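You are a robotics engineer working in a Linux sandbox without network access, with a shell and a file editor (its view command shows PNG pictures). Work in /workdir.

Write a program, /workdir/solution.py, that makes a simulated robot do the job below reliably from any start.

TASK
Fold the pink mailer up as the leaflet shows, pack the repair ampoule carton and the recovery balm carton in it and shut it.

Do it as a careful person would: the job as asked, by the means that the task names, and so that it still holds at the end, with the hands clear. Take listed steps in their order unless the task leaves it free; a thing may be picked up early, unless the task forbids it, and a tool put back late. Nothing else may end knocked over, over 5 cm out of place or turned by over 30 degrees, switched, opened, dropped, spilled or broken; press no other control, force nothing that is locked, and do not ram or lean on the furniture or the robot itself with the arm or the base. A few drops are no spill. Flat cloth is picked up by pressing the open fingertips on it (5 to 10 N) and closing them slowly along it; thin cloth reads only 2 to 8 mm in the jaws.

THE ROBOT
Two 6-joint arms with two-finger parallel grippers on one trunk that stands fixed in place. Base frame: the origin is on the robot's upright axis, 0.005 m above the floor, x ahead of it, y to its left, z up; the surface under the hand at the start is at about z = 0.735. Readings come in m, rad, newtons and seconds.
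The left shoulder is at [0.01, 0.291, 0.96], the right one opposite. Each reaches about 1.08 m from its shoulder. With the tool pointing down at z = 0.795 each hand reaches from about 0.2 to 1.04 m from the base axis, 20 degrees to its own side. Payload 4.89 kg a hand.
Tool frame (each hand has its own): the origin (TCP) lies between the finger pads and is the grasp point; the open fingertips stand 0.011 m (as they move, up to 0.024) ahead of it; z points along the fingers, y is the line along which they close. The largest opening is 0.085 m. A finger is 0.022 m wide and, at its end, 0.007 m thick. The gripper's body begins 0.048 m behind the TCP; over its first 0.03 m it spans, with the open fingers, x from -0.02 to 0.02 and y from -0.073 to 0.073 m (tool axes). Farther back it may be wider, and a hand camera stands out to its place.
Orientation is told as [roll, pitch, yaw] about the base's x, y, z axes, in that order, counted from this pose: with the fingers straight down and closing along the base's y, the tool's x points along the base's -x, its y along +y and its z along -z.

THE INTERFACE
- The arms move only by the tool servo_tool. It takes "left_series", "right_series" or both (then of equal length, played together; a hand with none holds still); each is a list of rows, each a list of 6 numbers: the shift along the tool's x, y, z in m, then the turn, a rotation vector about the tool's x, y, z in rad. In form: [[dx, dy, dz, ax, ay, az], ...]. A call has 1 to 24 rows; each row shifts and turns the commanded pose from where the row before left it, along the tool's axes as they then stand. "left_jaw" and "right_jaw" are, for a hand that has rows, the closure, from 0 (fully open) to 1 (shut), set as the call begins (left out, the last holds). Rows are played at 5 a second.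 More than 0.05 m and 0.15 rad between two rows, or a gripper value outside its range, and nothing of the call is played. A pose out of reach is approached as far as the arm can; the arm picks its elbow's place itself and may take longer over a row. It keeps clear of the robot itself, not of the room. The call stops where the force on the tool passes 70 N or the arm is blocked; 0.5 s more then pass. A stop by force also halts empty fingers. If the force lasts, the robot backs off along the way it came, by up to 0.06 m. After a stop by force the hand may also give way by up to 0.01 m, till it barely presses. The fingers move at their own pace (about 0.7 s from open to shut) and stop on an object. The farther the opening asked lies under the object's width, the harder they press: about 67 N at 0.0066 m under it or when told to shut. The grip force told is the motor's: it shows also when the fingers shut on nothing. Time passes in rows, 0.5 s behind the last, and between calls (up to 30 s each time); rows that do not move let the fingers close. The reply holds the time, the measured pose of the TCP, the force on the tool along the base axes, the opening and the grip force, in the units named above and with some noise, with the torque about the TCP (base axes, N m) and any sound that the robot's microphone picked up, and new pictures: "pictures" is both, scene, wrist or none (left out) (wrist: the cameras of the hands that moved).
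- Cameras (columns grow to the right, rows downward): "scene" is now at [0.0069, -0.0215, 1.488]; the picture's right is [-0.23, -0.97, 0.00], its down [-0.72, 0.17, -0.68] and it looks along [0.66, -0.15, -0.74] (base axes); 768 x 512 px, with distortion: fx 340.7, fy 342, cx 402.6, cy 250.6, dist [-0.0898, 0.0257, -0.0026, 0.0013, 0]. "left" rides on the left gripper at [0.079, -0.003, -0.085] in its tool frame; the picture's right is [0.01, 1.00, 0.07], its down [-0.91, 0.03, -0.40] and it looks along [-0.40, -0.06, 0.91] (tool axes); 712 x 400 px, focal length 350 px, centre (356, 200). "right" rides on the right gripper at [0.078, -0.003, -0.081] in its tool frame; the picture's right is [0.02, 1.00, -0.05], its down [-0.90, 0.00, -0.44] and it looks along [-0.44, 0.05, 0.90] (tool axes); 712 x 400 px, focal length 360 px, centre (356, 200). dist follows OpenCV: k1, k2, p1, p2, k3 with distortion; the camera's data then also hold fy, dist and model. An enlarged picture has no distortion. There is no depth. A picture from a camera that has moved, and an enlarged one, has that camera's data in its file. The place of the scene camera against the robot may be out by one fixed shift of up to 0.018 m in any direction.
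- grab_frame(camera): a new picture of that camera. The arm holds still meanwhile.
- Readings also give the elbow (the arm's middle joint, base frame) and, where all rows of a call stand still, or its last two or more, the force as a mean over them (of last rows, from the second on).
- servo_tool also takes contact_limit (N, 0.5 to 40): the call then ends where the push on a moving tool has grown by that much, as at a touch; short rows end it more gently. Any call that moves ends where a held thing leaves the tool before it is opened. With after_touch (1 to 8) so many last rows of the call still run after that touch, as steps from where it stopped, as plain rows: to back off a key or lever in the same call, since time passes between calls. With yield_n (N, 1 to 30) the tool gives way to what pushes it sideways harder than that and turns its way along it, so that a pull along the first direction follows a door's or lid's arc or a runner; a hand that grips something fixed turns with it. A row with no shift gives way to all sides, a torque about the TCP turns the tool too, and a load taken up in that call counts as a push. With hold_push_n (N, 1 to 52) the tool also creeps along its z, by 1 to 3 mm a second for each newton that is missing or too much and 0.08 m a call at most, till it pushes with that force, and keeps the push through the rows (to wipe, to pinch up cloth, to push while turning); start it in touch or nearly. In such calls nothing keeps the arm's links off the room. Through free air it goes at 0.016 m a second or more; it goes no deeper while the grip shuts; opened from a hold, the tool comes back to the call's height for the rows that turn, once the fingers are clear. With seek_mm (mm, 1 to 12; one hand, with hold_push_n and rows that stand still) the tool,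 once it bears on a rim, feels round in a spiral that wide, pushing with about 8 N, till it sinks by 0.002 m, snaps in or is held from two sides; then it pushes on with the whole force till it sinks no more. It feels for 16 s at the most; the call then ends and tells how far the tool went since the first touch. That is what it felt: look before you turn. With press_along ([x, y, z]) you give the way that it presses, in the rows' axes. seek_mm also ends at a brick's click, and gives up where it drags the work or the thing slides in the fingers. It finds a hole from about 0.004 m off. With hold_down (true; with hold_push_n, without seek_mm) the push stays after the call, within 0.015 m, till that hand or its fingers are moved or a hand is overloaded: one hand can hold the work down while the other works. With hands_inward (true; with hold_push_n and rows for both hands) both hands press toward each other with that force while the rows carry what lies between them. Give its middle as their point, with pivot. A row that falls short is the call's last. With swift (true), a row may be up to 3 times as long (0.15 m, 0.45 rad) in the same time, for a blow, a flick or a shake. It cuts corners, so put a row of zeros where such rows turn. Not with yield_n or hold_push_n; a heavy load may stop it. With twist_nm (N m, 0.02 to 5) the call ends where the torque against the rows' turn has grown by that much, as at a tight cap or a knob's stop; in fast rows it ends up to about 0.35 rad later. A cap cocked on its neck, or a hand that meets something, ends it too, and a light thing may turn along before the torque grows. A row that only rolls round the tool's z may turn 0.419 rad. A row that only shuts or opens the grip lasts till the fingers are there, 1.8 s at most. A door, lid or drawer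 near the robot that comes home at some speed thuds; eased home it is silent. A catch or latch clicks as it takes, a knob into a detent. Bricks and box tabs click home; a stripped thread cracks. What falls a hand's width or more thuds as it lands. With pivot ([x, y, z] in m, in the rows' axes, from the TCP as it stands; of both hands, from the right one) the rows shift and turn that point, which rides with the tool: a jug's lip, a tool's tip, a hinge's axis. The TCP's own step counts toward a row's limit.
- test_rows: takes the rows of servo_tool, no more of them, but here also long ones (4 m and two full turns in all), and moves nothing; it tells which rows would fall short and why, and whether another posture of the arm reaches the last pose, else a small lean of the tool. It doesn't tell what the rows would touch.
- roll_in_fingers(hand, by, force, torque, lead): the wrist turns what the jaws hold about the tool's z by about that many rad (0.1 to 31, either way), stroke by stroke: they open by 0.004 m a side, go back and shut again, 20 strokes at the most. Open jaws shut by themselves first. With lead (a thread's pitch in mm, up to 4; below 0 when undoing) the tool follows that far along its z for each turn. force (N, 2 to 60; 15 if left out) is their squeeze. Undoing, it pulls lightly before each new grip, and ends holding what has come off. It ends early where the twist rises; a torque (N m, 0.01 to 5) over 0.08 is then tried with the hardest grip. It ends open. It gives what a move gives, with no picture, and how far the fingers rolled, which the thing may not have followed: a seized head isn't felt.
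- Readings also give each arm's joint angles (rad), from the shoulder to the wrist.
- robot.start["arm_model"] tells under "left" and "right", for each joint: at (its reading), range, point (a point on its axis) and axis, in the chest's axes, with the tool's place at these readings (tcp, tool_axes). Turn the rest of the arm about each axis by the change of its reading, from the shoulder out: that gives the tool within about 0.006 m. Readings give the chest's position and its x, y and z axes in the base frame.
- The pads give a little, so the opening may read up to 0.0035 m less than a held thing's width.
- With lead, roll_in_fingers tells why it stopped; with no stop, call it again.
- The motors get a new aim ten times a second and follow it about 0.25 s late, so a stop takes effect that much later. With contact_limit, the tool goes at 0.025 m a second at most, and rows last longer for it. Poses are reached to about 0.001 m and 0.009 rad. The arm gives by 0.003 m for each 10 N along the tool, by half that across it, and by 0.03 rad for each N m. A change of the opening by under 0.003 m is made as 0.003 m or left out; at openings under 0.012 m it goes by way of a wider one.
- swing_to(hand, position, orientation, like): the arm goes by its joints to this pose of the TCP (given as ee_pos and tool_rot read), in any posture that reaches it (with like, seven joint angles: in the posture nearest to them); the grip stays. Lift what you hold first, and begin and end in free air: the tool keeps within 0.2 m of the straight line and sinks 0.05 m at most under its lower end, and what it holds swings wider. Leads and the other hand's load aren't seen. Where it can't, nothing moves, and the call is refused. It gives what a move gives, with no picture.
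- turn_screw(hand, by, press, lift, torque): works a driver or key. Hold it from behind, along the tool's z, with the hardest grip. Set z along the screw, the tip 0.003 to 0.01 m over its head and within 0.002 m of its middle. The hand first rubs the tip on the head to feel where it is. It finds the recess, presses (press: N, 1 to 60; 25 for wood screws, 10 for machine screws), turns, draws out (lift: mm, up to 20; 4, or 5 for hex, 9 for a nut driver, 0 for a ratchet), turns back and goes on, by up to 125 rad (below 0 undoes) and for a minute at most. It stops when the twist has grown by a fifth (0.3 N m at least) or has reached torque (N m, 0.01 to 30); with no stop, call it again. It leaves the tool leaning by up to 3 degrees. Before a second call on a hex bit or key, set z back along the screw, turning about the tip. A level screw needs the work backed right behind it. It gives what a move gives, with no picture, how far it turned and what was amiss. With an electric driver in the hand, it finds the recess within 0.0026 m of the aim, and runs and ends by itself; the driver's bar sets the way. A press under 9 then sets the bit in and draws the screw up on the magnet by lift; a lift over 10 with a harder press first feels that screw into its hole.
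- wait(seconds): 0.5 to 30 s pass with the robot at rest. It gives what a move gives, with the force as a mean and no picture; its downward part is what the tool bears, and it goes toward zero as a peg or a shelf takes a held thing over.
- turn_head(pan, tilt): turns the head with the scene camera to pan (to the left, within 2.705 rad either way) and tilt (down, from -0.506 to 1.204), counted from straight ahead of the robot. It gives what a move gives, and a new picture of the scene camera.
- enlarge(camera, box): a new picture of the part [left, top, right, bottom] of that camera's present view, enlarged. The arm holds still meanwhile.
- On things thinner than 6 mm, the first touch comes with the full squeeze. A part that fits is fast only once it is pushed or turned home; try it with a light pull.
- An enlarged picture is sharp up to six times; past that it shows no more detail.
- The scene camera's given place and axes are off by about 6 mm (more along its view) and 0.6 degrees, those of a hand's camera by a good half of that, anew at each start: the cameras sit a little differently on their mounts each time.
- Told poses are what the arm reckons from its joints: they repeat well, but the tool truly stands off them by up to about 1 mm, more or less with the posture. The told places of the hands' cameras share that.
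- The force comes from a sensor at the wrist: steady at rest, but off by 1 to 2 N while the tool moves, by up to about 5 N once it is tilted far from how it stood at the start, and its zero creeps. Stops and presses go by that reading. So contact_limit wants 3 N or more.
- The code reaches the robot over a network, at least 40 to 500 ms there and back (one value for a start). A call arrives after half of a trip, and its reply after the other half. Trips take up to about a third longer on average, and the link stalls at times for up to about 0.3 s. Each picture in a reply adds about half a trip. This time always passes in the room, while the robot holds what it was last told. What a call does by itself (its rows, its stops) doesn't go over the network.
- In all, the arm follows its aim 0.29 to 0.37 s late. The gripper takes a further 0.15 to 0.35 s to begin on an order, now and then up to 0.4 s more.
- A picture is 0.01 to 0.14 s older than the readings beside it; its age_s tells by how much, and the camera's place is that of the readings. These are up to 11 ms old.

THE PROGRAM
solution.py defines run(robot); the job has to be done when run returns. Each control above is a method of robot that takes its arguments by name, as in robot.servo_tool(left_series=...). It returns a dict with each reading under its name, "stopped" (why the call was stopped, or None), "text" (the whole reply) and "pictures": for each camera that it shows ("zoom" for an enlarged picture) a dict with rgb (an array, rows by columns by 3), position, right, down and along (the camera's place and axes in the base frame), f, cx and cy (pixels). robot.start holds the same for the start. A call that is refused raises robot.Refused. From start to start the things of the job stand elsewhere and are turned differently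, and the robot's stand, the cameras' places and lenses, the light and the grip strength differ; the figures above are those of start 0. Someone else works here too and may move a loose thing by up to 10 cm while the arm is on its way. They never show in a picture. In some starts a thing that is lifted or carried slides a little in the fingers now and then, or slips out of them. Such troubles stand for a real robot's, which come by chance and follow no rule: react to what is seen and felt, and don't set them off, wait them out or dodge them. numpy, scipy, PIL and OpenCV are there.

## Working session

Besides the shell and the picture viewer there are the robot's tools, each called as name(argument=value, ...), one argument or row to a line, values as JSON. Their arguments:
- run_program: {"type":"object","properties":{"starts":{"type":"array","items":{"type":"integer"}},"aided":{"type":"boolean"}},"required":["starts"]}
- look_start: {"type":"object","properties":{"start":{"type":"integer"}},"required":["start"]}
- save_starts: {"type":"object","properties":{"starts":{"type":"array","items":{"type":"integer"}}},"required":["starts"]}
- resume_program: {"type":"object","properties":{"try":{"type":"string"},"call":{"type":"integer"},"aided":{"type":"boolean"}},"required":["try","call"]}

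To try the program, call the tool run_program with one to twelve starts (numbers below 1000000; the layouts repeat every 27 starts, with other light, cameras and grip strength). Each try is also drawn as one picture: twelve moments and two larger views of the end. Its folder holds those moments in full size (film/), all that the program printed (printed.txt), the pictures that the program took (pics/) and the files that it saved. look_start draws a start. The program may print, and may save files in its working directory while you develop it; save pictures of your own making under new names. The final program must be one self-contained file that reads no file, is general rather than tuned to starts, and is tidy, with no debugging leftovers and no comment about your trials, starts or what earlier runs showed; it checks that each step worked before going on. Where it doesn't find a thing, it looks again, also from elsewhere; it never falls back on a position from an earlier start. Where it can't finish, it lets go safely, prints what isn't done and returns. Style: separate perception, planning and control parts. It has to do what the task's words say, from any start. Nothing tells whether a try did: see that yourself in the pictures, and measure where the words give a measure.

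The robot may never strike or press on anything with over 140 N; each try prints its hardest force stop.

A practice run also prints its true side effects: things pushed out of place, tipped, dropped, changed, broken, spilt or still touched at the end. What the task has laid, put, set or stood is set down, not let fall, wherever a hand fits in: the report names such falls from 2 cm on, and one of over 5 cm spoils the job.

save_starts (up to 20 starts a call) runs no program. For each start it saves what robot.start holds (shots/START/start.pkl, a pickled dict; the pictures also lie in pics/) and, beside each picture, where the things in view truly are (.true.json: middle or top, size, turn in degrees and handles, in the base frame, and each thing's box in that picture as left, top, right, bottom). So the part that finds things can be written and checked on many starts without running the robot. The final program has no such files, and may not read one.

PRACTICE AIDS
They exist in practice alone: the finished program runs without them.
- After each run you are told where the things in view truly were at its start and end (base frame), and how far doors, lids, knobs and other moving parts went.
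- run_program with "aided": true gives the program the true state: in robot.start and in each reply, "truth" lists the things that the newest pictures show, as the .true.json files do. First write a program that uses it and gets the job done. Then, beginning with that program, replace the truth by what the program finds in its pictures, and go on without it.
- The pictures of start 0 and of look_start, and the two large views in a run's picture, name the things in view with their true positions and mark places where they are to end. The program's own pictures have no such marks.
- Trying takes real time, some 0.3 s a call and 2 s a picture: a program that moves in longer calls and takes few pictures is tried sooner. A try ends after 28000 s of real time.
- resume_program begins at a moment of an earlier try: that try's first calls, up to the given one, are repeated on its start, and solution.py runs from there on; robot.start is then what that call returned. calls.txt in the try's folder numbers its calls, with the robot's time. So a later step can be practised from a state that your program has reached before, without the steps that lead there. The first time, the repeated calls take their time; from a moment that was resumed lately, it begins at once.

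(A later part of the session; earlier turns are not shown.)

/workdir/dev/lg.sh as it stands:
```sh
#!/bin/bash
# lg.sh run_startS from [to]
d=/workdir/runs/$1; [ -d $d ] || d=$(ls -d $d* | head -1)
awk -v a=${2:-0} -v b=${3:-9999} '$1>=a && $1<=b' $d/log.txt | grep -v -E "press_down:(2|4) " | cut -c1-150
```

```bash
cd /workdir/dev; wc -l src/*.py; ./lg.sh 064_start10 0 60
```

```text
   72 src/a_geometry.py
   75 src/b_model.py
  362 src/b_perception.py
  292 src/c_planning.py
  119 src/d_control.py
  524 src/e_job.py
 1444 total
2 survey:11 l1,-1,1 w0 r0,-1,0 w0  @10,-6,-4 y0.1 
3 survey:13 l1,-1,2 w0  @10,-6,-4 y0.1 !STOP row 8 (left hand): the force on the tool changed by as much
4 survey:13 r1,-1,1 w0  @10,-6,-4 y0.1 !STOP row 8 (right hand): the force on the tool changed by as muc
5 survey:16 l0,-1,0 w0 r1,-1,-1 w0  @10,-6,0 y0.1 
6 survey:20 l1,-1,0 w85 r-1,-1,-1 w85  @10,-6,0 y0.1 
9 survey:20 l1,-3,1 w85 r1,-1,-2 w85  @10,-6,0 y0.1 
12 survey:20 l0,-1,1 w85 r0,0,0 w85  @10,-6,0 y0.1 
16 lide_to_edge:11 l0,0,0 w0 r0,0,0 w0  @1,0,0 y0.1 
17 lide_to_edge:12 l0,0,0 w0 r0,0,0 w0  @1,0,0 y0.1 
18 lide_to_edge:15 l0,0,0 w0 r0,0,1 w0  @3,-10,0 y2.4 
19 lide_to_edge:16 l0,0,0 w0 r0,0,-1 w0  @3,-10,0 y2.4 
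20 park:6 l1,-1,0 w0 r0,-1,-1 w0  @16,46,0 y17.9 
21 LOOK   @1,0,0 y-0.0
22 lide_to_edge:11 l0,0,0 w0 r0,0,0 w0  @1,0,0 y0.0 
23 lide_to_edge:12 l0,-1,0 w0 r0,0,0 w0  @0,0,0 y-0.0 
24 lide_to_edge:15 l0,0,0 w0 r-1,0,0 w0  @-1,-4,0 y-2.0 
25 lide_to_edge:16 l0,0,0 w0 r0,0,0 w0  @-1,-4,0 y-2.0 
26 park:6 l0,-1,0 w0 r0,-1,-1 w0  @15,42,0 y15.9 
27 LOOK   @1,0,0 y-0.0
28 lide_to_edge:11 l0,0,0 w0 r0,0,0 w0  @1,0,0 y-0.0 
29 lide_to_edge:12 l0,0,1 w0 r0,-1,1 w0  @0,0,0 y-0.0 
30 lide_to_edge:15 l0,0,1 w0 r-1,0,-1 w0  @0,-1,0 y-0.2 
31 lide_to_edge:16 l0,0,0 w0 r0,0,0 w0  @1,-1,0 y-0.2 
32 park:6 l1,-1,0 w0 r0,-2,0 w0  @15,40,0 y15.7 
33 LOOK   @1,0,0 y0.0
34 lide_to_edge:11 l0,0,0 w0 r0,0,0 w0  @1,0,0 y0.0 
35 lide_to_edge:12 l0,0,0 w0 r1,0,0 w0  @0,0,0 y-0.1 
36 lide_to_edge:15 l-1,0,0 w0 r-1,-1,0 w0  @-1,-1,0 y-0.8 
37 lide_to_edge:16 l0,-1,0 w0 r0,0,0 w0  @-1,-1,0 y-0.8 
38 park:6 l0,-1,0 w0 r0,0,0 w0  @13,39,0 y14.9 
39 LOOK   @1,0,0 y0.1
39 TROUBLE the blank does not stay at the table's edge
40 withdraw:9 l1,-1,0 w16 r0,0,-1 w16  @1,0,0 y0.1 
41 park:6 l0,-1,0 w16 r0,-2,0 w16  @1,0,0 y0.1 
42 LOOK front:0 back:-0  @1,0,0 y0.1
45 lide_to_edge:11 l0,0,0 w0 r0,-1,0 w0  @1,0,0 y0.1 
46 lide_to_edge:12 l-1,0,0 w0 r1,-1,0 w0  @0,0,0 y0.1 
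47 lide_to_edge:15 l-1,0,0 w0 r0,0,0 w0  @2,0,0 y0.1 
48 lide_to_edge:16 l0,0,0 w0 r0,0,0 w0  @2,0,0 y0.1 
49 park:6 l0,-1,0 w0 r0,-1,0 w0  @15,39,0 y14.9 
50 LOOK   @1,0,0 y0.0
51 lide_to_edge:11 l0,0,0 w0 r0,0,-1 w0  @1,0,0 y0.0 
52 lide_to_edge:12 l0,0,1 w0 r1,1,2 w0  @1,0,0 y0.1 
53 lide_to_edge:15 l0,0,0 w0 r0,0,0 w0  @1,0,0 y-0.0 
54 lide_to_edge:16 l0,0,0 w0 r0,0,0 w0  @1,0,0 y0.0 
55 park:6 l0,-1,0 w0 r0,-1,-1 w0  @15,39,0 y14.9 
56 LOOK   @1,0,0 y0.0
57 lide_to_edge:11 l-1,0,0 w0 r0,-1,0 w0  @1,0,0 y0.0 
58 lide_to_edge:12 l-1,1,0 w0 r0,-1,1 w0  @0,0,0 y0.2 
59 lide_to_edge:15 l-2,0,3 w0 r0,0,0 w0  @1,0,0 y0.2 
60 lide_to_edge:16 l0,-1,0 w0 r-1,0,0 w0  @1,0,0 y0.2 
```

```bash
cd /workdir/dev; cat src/a_geometry.py src/b_model.py src/c_planning.py
```

```text
import re
from collections import namedtuple
from contextlib import suppress
from functools import partial

import cv2
import numpy as np
from scipy import ndimage
from scipy.optimize import least_squares
from scipy.spatial.transform import Rotation

# ============================================================================
# Geometry
# ============================================================================

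U, V, Z = np.eye(3)
LEFT, RIGHT = -1, 1
FRONT, BACK = -1, 1
SIDES = (LEFT, RIGHT)
HAND = {LEFT: "left", RIGHT: "right"}


class Failure(Exception):
    """A step that could not be made to work."""


def both(value):
    return dict.fromkeys(SIDES, value)


def sin(degrees):
    return np.sin(np.radians(degrees))


def cos(degrees):
    return np.cos(np.radians(degrees))


def heading(vector):
    return np.degrees(np.arctan2(vector[1], vector[0]))


def wrap(degrees, period=360):
    return (degrees + period / 2) % period - period / 2


def shift(x=0.0, y=0.0, z=0.0):
    pose = np.eye(4)
    pose[:3, 3] = x, y, z
    return pose


def turn(axis, degrees, about=(0, 0, 0)):
    pose = np.eye(4)
    pose[:3, :3] = cv2.Rodrigues(np.radians(degrees) * np.asarray(axis, float))[0]
    pose[:3, 3] = about - pose[:3, :3] @ about
    return pose


def apply(pose, points):
    return np.asarray(points, float) @ pose[:3, :3].T + pose[:3, 3]


def inverse(pose):
    return np.linalg.inv(pose)


def sweep(start, end, step=7.0):
    """Values from just after start up to end, at most step apart."""
    return np.linspace(start, end, int(np.ceil(abs(end - start) / step)) + 1)[1:]


# ============================================================================
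# The mailer
# ============================================================================
# Its frame: the origin on the table under the floor's middle, u to the right, v towards the lid.

SKIN = 1.5                  # half the card's thickness
HALF_DEPTH = 54.0           # to the creases of the front and back walls
HALF_WIDTH = 90.7           # to the creases of the outer walls
WALL = 63.0
RIM = WALL + SKIN
LID = 105.0
EAR_CREASE = 87.5
WING_CREASE = 79.2
TUCK_REST = 54              # what the tuck flap keeps of its fold
TUCKED = 60                 # the lid's angle from which its tuck flap is behind the front wall

Panel = namedtuple("Panel", "parent crease axis outline")


def cut_panels():
    """The flat blank: each panel with the panel it hangs on, its crease and its outline."""
    def panel(parent, crease, axis, outline, mirror=(1, 1)):
        flat = np.array([crease, *outline], float) * mirror
        points = np.column_stack([flat, np.full(len(flat), SKIN)])
        return Panel(parent, points[0], axis, points[1:])

    def whole(half):
        return half + [(-u, v) for u, v in reversed(half)]

    def strip(start, end, half):
        return [(start, -half), (end, -half), (end, half), (start, half)]

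    wall = whole([(87.5, 54), (87.5, 117)])
    tuck = whole([(75.5, 222), (75.5, 259), (72.5, 269), (65.5, 276), (56, 278.5)])
    ear = [(87.5, 56.5), (137.5, 56.5), (137.5, 99.5), (112, 114), (87.5, 116)]
    wing = [(79.2, 118.5), (93, 122), (105, 129), (120, 143), (133.3, 164), (133.3, 196), (79.2, 215)]
    inner = [(160.7, -51), (221.5, -48), (221.5, 48), (160.7, 51)]
    panels = {
        "floor": panel(None, (0, 0), U, strip(-90.7, 90.7, 54)),
        "front": panel("floor", (0, 54), -U, wall, (1, -1)),
        "back": panel("floor", (0, 54), U, wall),
        "lid": panel("back", (0, 117), U, whole([(80.5, 117), (80.5, 222)])),
        "tuck": panel("lid", (0, 222), U, tuck),
    }
    for side, name in HAND.items():
        axis, mirror = -side * V, (side, 1)
        panels.update({
            name + " front ear": panel("front", (87.5, 0), axis, ear, (side, -1)),
            name + " back ear": panel("back", (87.5, 0), axis, ear, mirror),
            name + " wing": panel("lid", (79.2, 0), axis, wing, mirror),
            name + " outer": panel("floor", (90.7, 0), axis, strip(90.7, 153.7, 55), mirror),
            name + " top": panel(name + " outer", (153.7, 0), axis, strip(153.7, 160.7, 51), mirror),
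            name + " inner": panel(name + " top", (160.7, 0), axis, inner, mirror),
        })
    return panels


PANELS = cut_panels()


def faces(folds, eye=None):
    """The panels' outlines with the creases folded by these angles: in mid card, or as an eye sees them."""
    placed, outlines = {None: np.eye(4)}, []
    for name, panel in PANELS.items():
        placed[name] = placed[panel.parent] @ turn(panel.axis, folds.get(name, 0), panel.crease)
        towards = 0 if eye is None else np.sign(apply(inverse(placed[name]), eye)[2])
        outlines.append(apply(placed[name], panel.outline + towards * SKIN * Z))
    return outlines


def with_lid_at(folds, lid):
    """The folds with the lid either sprung open or held down by its tuck flap inside the box."""
    return {**folds, "lid": lid, "tuck": TUCK_REST if lid < TUCKED else 179 - lid}


# ============================================================================
# Planning
# ============================================================================
# Poses of the tool in the mailer's frame, written for the right hand and mirrored for the left.

OPEN, SHUT = 85.0, 0.0
ORIGIN, TIP, HEEL, TOE = (0, 0, 0), (0, 0, 24), (-11, 0, 24), (11, 0, 24)
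PAD = 6.5


def finger_reach(opening):
    """How far the fingertips stand ahead of the tool's origin."""
    return np.sqrt(57.49 ** 2 - (opening / 2 - 5.7) ** 2) - 33.1


def tool(out=0.0, front=0.0, spin=90.0):
    """An attitude: pointing down, with the camera spun from the robot's side (0) to the other
    hand's (90), then leaning out to the hand's own side and to the front."""
    down = np.eye(4)
    down[:3, :3] = np.column_stack([-V, -U, -Z])
    return turn(U, front) @ turn(V, out) @ turn(Z, -spin) @ down


def put(point, attitude, tip):
    """The pose with that attitude whose own point tip lies at point."""
    return shift(*point) @ attitude @ shift(*-np.asarray(tip, float))


def touch(point, normal, attitude):
    """The pose in which the shut fingertips touch a surface at that point."""
    facing = attitude[:3, :3].T @ normal
    half = np.array([TOE[0], PAD])
    contact = -half * np.clip(facing[:2] / 0.3, -1, 1)
    overlap = half @ np.abs(facing[:2]) + contact @ facing[:2]
    return put(point + overlap * normal, attitude, (*contact, TIP[2]))


def for_hand(side, pose):
    return np.diag([side, 1, 1, 1]) @ pose @ np.diag([1, side, 1, 1])


def arc(pose_at, *angles, step=7.0):
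    """The poses along a fold that runs through these angles."""
    return [pose_at(angle) for start, end in zip(angles, angles[1:]) for angle in sweep(start, end, step)]


SHOULDER = np.array([60.0, -420.0, 960.0])
HAND_LENGTH, WRIST_OFFSET, WRIST_LINK, LONGEST_STRETCH = 242.0, 134.0, 100.0, 805.0


def stretch(side, pose):
    """How far a pose in the base frame takes the forearm's end from the shoulder."""
    wrist = pose[:3, 3] - HAND_LENGTH * pose[:3, 2] - SHOULDER * (1, side, 1)
    azimuth = heading(wrist) - side * np.degrees(np.arcsin(min(1, WRIST_OFFSET / np.hypot(*wrist[:2]))))
    plane = np.array([(cos(azimuth), sin(azimuth), 0), Z])
    ahead, up = plane @ pose[:3, 2]
    return np.linalg.norm(plane @ wrist - WRIST_LINK * np.array([-up, ahead]) / np.hypot(ahead, up))


def within_reach(side, pose, pivot=TIP):
    """The pose, leaned about a point of its own towards the robot as far as the arm needs it."""
    axis = np.cross(pose[:3, 2], (1, 0, 0))
    for lean in range(40):
        leaned = turn(axis / np.linalg.norm(axis), lean, apply(pose, pivot)) @ pose
        if stretch(side, leaned) < LONGEST_STRETCH:
            break
    return leaned


PARKED = put((300, -60, 180), tool(15, spin=0), TIP)
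OVERVIEW = put((150, -60, 310), tool(15, spin=0), TIP)
SIDE_VIEW = put((210, 60, 270), tool(45), TIP)
LID_VIEW = put((210, 0, 110), tool(70), TIP)
LOOKOUTS = (PARKED, shift(20, 110, 60) @ PARKED, OVERVIEW, shift(120, 0, 80) @ PARKED)


# --- Sliding the blank until its front wall overhangs the table

EDGE_DISTANCE = 70.0


def on_side_flap(height):
    return put((125, 0, height), tool(20), HEEL)


def in_notch(end, slack, height):
    """In the corner between an ear and a side flap. Two opposite corners lock the blank to the hands."""
    return put((137.5 + PAD + slack, end * (55 + TOE[0] + slack), height), tool(spin=0), TIP)


def work_place(edge, obstacles):
    """The place on the table's edge, and a later turn, that leave room for the hands and suit both arms."""
    def cost(choice):
        place = choice[0] @ turn(Z, choice[1])
        spots = [apply(inverse(place), obstacle) for obstacle in obstacles]
        crowding = [np.interp(v, (70, 150, 300), (345, 270, 220)) - abs(u) for u, v, _ in spots]
        straining = [stretch(side, place @ for_hand(side, farthest)) - LONGEST_STRETCH for side in SIDES]
        return np.sum(np.square([*np.maximum(crowding + straining, 0), 0.08 * place[1, 3], 0.5 * choice[1]]))

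    farthest = shift(70, 20) @ behind_wing(-25)
    places = [edge @ shift(along, EDGE_DISTANCE) for along in range(-150, 151, 10)]
    return min(((place, yaw) for place in places for yaw in range(-15, 16, 3)), key=cost)


# --- Back wall

FROM_FRONT = turn(Z, 15) @ tool(front=60, spin=0)


def on_overhang(height):
    return put((30, -104, height), FROM_FRONT, TOE)


def on_floor(height):
    return put((-10, -20, height), FROM_FRONT, TOE)


def under_tuck(angle):
    """Beyond the wing the blank rests on the fingertip alone, too flat to slide off the table."""
    raised = turn(U, angle, (0, HALF_DEPTH, SKIN))
    return touch(apply(raised, (48, 246, 0)), -raised[:3, 2], tool(64))


# --- Front wall, by which the mailer is also held

WALL_GAP = 30.0
FRONT_WALL_REST = 58        # the most that it keeps of its fold when let go


def on_floor_from_side(height):
    return put((10, -10, height), tool(30, spin=0), (0, -PAD, TIP[2]))


def under_front_wall(angle):
    point = apply(turn(U, -angle, (0, -HALF_DEPTH, SKIN)), (25, -104, 0))
    return put(point, turn(Z, 30) @ tool(front=45, spin=0), HEEL)


def on_front_wall(angle=90.0, radius=59.0):
    upright = put((45, -HALF_DEPTH, SKIN + radius), tool(50), ORIGIN)
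    return turn(U, 90 - angle, (0, -HALF_DEPTH, SKIN)) @ upright


# --- Ears

EARS_GAP = 26.0


def behind_ear(end, wall, angle, radius=38.0):
    """The hand swerves as the ear nears its wall, so that the knuckles clear that wall."""
    outside = 11 * cos(angle) - radius * sin(angle)
    height = max(24, (23 + outside * cos(wall)) / sin(wall))
    upright = (EAR_CREASE + radius * cos(angle) + SKIN * sin(angle), end * (HALF_DEPTH + outside), height)
    point = apply(turn(U, end * (wall - 90), (0, end * HALF_DEPTH, SKIN)), upright)
    return put(point, turn(Z, -end * np.interp(angle, (70, 150), (0, 27))) @ tool(45), TOE)


def on_ears(back_ear, back_wall, radius=61.0):
    """One fingertip on each ear of a side; the back one draws its ear and the back wall upright."""
    angle = back_wall - np.interp(back_wall, (70, 90), (53, 56.5))
    point = (np.interp(back_wall, (70, 78, 90), (EAR_CREASE + 30 * cos(back_ear), 87, 85)),
             HALF_DEPTH - radius * sin(angle), SKIN + radius * cos(angle))
    return put(point, tool(15), (0, EARS_GAP / 2 + PAD, finger_reach(EARS_GAP)))


# --- Side walls

LOWER_PAD, UPPER_NAIL = (0, -OPEN / 2, finger_reach(OPEN)), (0, PAD, TIP[2])


def scoop(u, height, blade=LOWER_PAD):
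    """A fingertip as a shovel: the lower one of the open hand, or the upper one of the shut hand."""
    return put((u, 0, height), tool(45, spin=0), blade)


def under_side_flap(angle, radius=112.0, blade=LOWER_PAD):
    return scoop(HALF_WIDTH + radius * cos(angle) + SKIN * sin(angle), SKIN + radius * sin(angle), blade)


ROLL_GAP = 56.0
SQUEEZED = 9.9              # the opening at which outer wall, ears and inner wall lie tight
# Opening, height and lean, such that the inner fingertip hardly slides on the wall that it turns.
PINCHES = ((43, 38, 0), (32, 28, 0), (32, 16, 0), (26, 17, 0), (20, 17, 1), (14.2, 20, 2), (11.1, 24, -1), (8, 24, -1))


def over_wall_top(angle, radius=47.0):
    """The inner finger pushes nearly end on, as an open finger curls under a load on its back."""
    point = (HALF_WIDTH - 7 * sin(angle / 2) - radius * sin(angle) + 8.5 * cos(angle), 0,
             RIM + 7 * cos(angle / 2) + radius * cos(angle) + 8.5 * sin(angle))
    return put(point, tool(np.clip(85 - angle, 0, 50), spin=0), (0, ROLL_GAP / 2 + 5, finger_reach(ROLL_GAP) - 5))


def round_rolled_wall(angle):
    """The outer finger raises an outer wall whose inner wall already leans over the ears."""
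    point = (HALF_WIDTH + 52 * cos(angle) + 2 * sin(angle), 0, SKIN + 52 * sin(angle) - 2 * cos(angle))
    return put(point, tool(55, spin=0), (0, -ROLL_GAP / 2, finger_reach(ROLL_GAP)))


def astride_side_wall(gap, height, lean):
    """The outer finger lies against the outer wall while the inner one closes in."""
    return put((HALF_WIDTH + 2, 0, height), tool(lean, spin=0), (0, -gap / 2, finger_reach(gap)))


def rocking(gap):
    """Leaning out, the inner finger takes the load off tabs that stick on the floor."""
    return arc(partial(astride_side_wall, gap, 20), 0, np.clip(1.5 * gap - 13, 3, 8), 0, step=1.5)


def on_wall_top(height):
    return put((84, 0, height), tool(spin=0), TIP)


# --- Cartons (in the carton's frame, the same for both hands)

def carton_view(side, carton):
    in_sight = (33, 0, 134)
    return inverse(carton.frame) @ within_reach(side, carton.frame @ put(ORIGIN, tool(spin=0), in_sight), in_sight)


def carton_grip(side, carton):
    upright = put((0, -14, 5), tool(spin=0), (0, 0, finger_reach(carton.width)))
    return inverse(carton.frame) @ within_reach(side, carton.frame @ upright)


def berth(side, carton, push, height):
    """A carton's place against the back wall, rolled so that the knuckles clear the side wall."""
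    place = shift(side * 35, HALF_DEPTH - SKIN - carton.length / 2 + push, height)
    return place @ turn(V, -side * 13, (-side * carton.width / 2, 0, 0))


# --- Lid

WING_GAP, WING_PINCH = 70.0, 10.0
TUCK_GAP, TUCK_PINCH = 50.0, 34.0
TUCK_FOLD = 116.0           # just enough to pass the front wall: the flap's spring is what keeps the lid shut


def on_lid_side(back=0.0):
    return put((57, HALF_DEPTH, 128), tool(55), TIP) @ shift(z=-back)


def behind_wing(angle):
    point = (WING_CREASE + 40 * cos(angle) + 6 * sin(angle), HALF_DEPTH - 40 * sin(angle) + 6 * cos(angle), RIM + 50)
    return put(point, tool(65), (0, -WING_GAP / 2 - 3, finger_reach(WING_GAP) - 4))


def astride_lid(gap):
    return put((48, HALF_DEPTH + SKIN, RIM + 50), tool(65), (0, gap / 2, finger_reach(gap) - 4))


def along_lid(lean):
    return np.array([0, -sin(lean), cos(lean)])


def off_lid(lean):
    return np.array([0, cos(lean), sin(lean)])


def lid_point(lid, radius):
    return (0, HALF_DEPTH, RIM) + radius * along_lid(lid)


def on_tuck(tuck):
    return touch(lid_point(0, LID) + 45 * along_lid(tuck) + SKIN * off_lid(tuck), off_lid(tuck), tool(55, spin=0))


def behind_box(gap):
    return touch((55, HALF_DEPTH + SKIN + gap, 38), V, turn(Z, 10) @ tool(62, spin=0))


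def astride_tuck(lid, front=0.0, tuck=TUCK_FOLD):
    """One fingertip on the lid. Leaning with the lid, the other holds the tuck flap folded."""
    point = lid_point(lid, LID + 35 * cos(tuck) + SKIN) + SKIN * off_lid(lid) - 30 * U
    return put(point, tool(30, front), (HEEL[0], TUCK_PINCH / 2, finger_reach(TUCK_PINCH)))


def over_tuck(lid, tuck):
    """The front fingertip rides down on the tuck flap without sliding, the other stays clear behind the lid."""
    point = lid_point(lid, LID) + 35 * along_lid(lid + tuck) + (SKIN + max(0, PAD * cos(tuck))) * off_lid(lid + tuck)
    return put(point - 30 * U, tool(30, lid), (HEEL[0], -TUCK_GAP / 2, finger_reach(TUCK_GAP)))


def beside_box(gap, tilt=0.0):
    level = touch((HALF_WIDTH + SKIN + gap, -38, 40), U, tool(60, 14))
    return turn(U, -tilt, (0, HALF_DEPTH + SKIN, 0)) @ level


def clear_of_edge(frame, edge, margin=18.0):
    corners = apply(inverse(edge) @ frame, PANELS["floor"].outline)
    return shift(*edge[:3, 1] * max(0, margin - corners[:, 1].min())) @ frame
```

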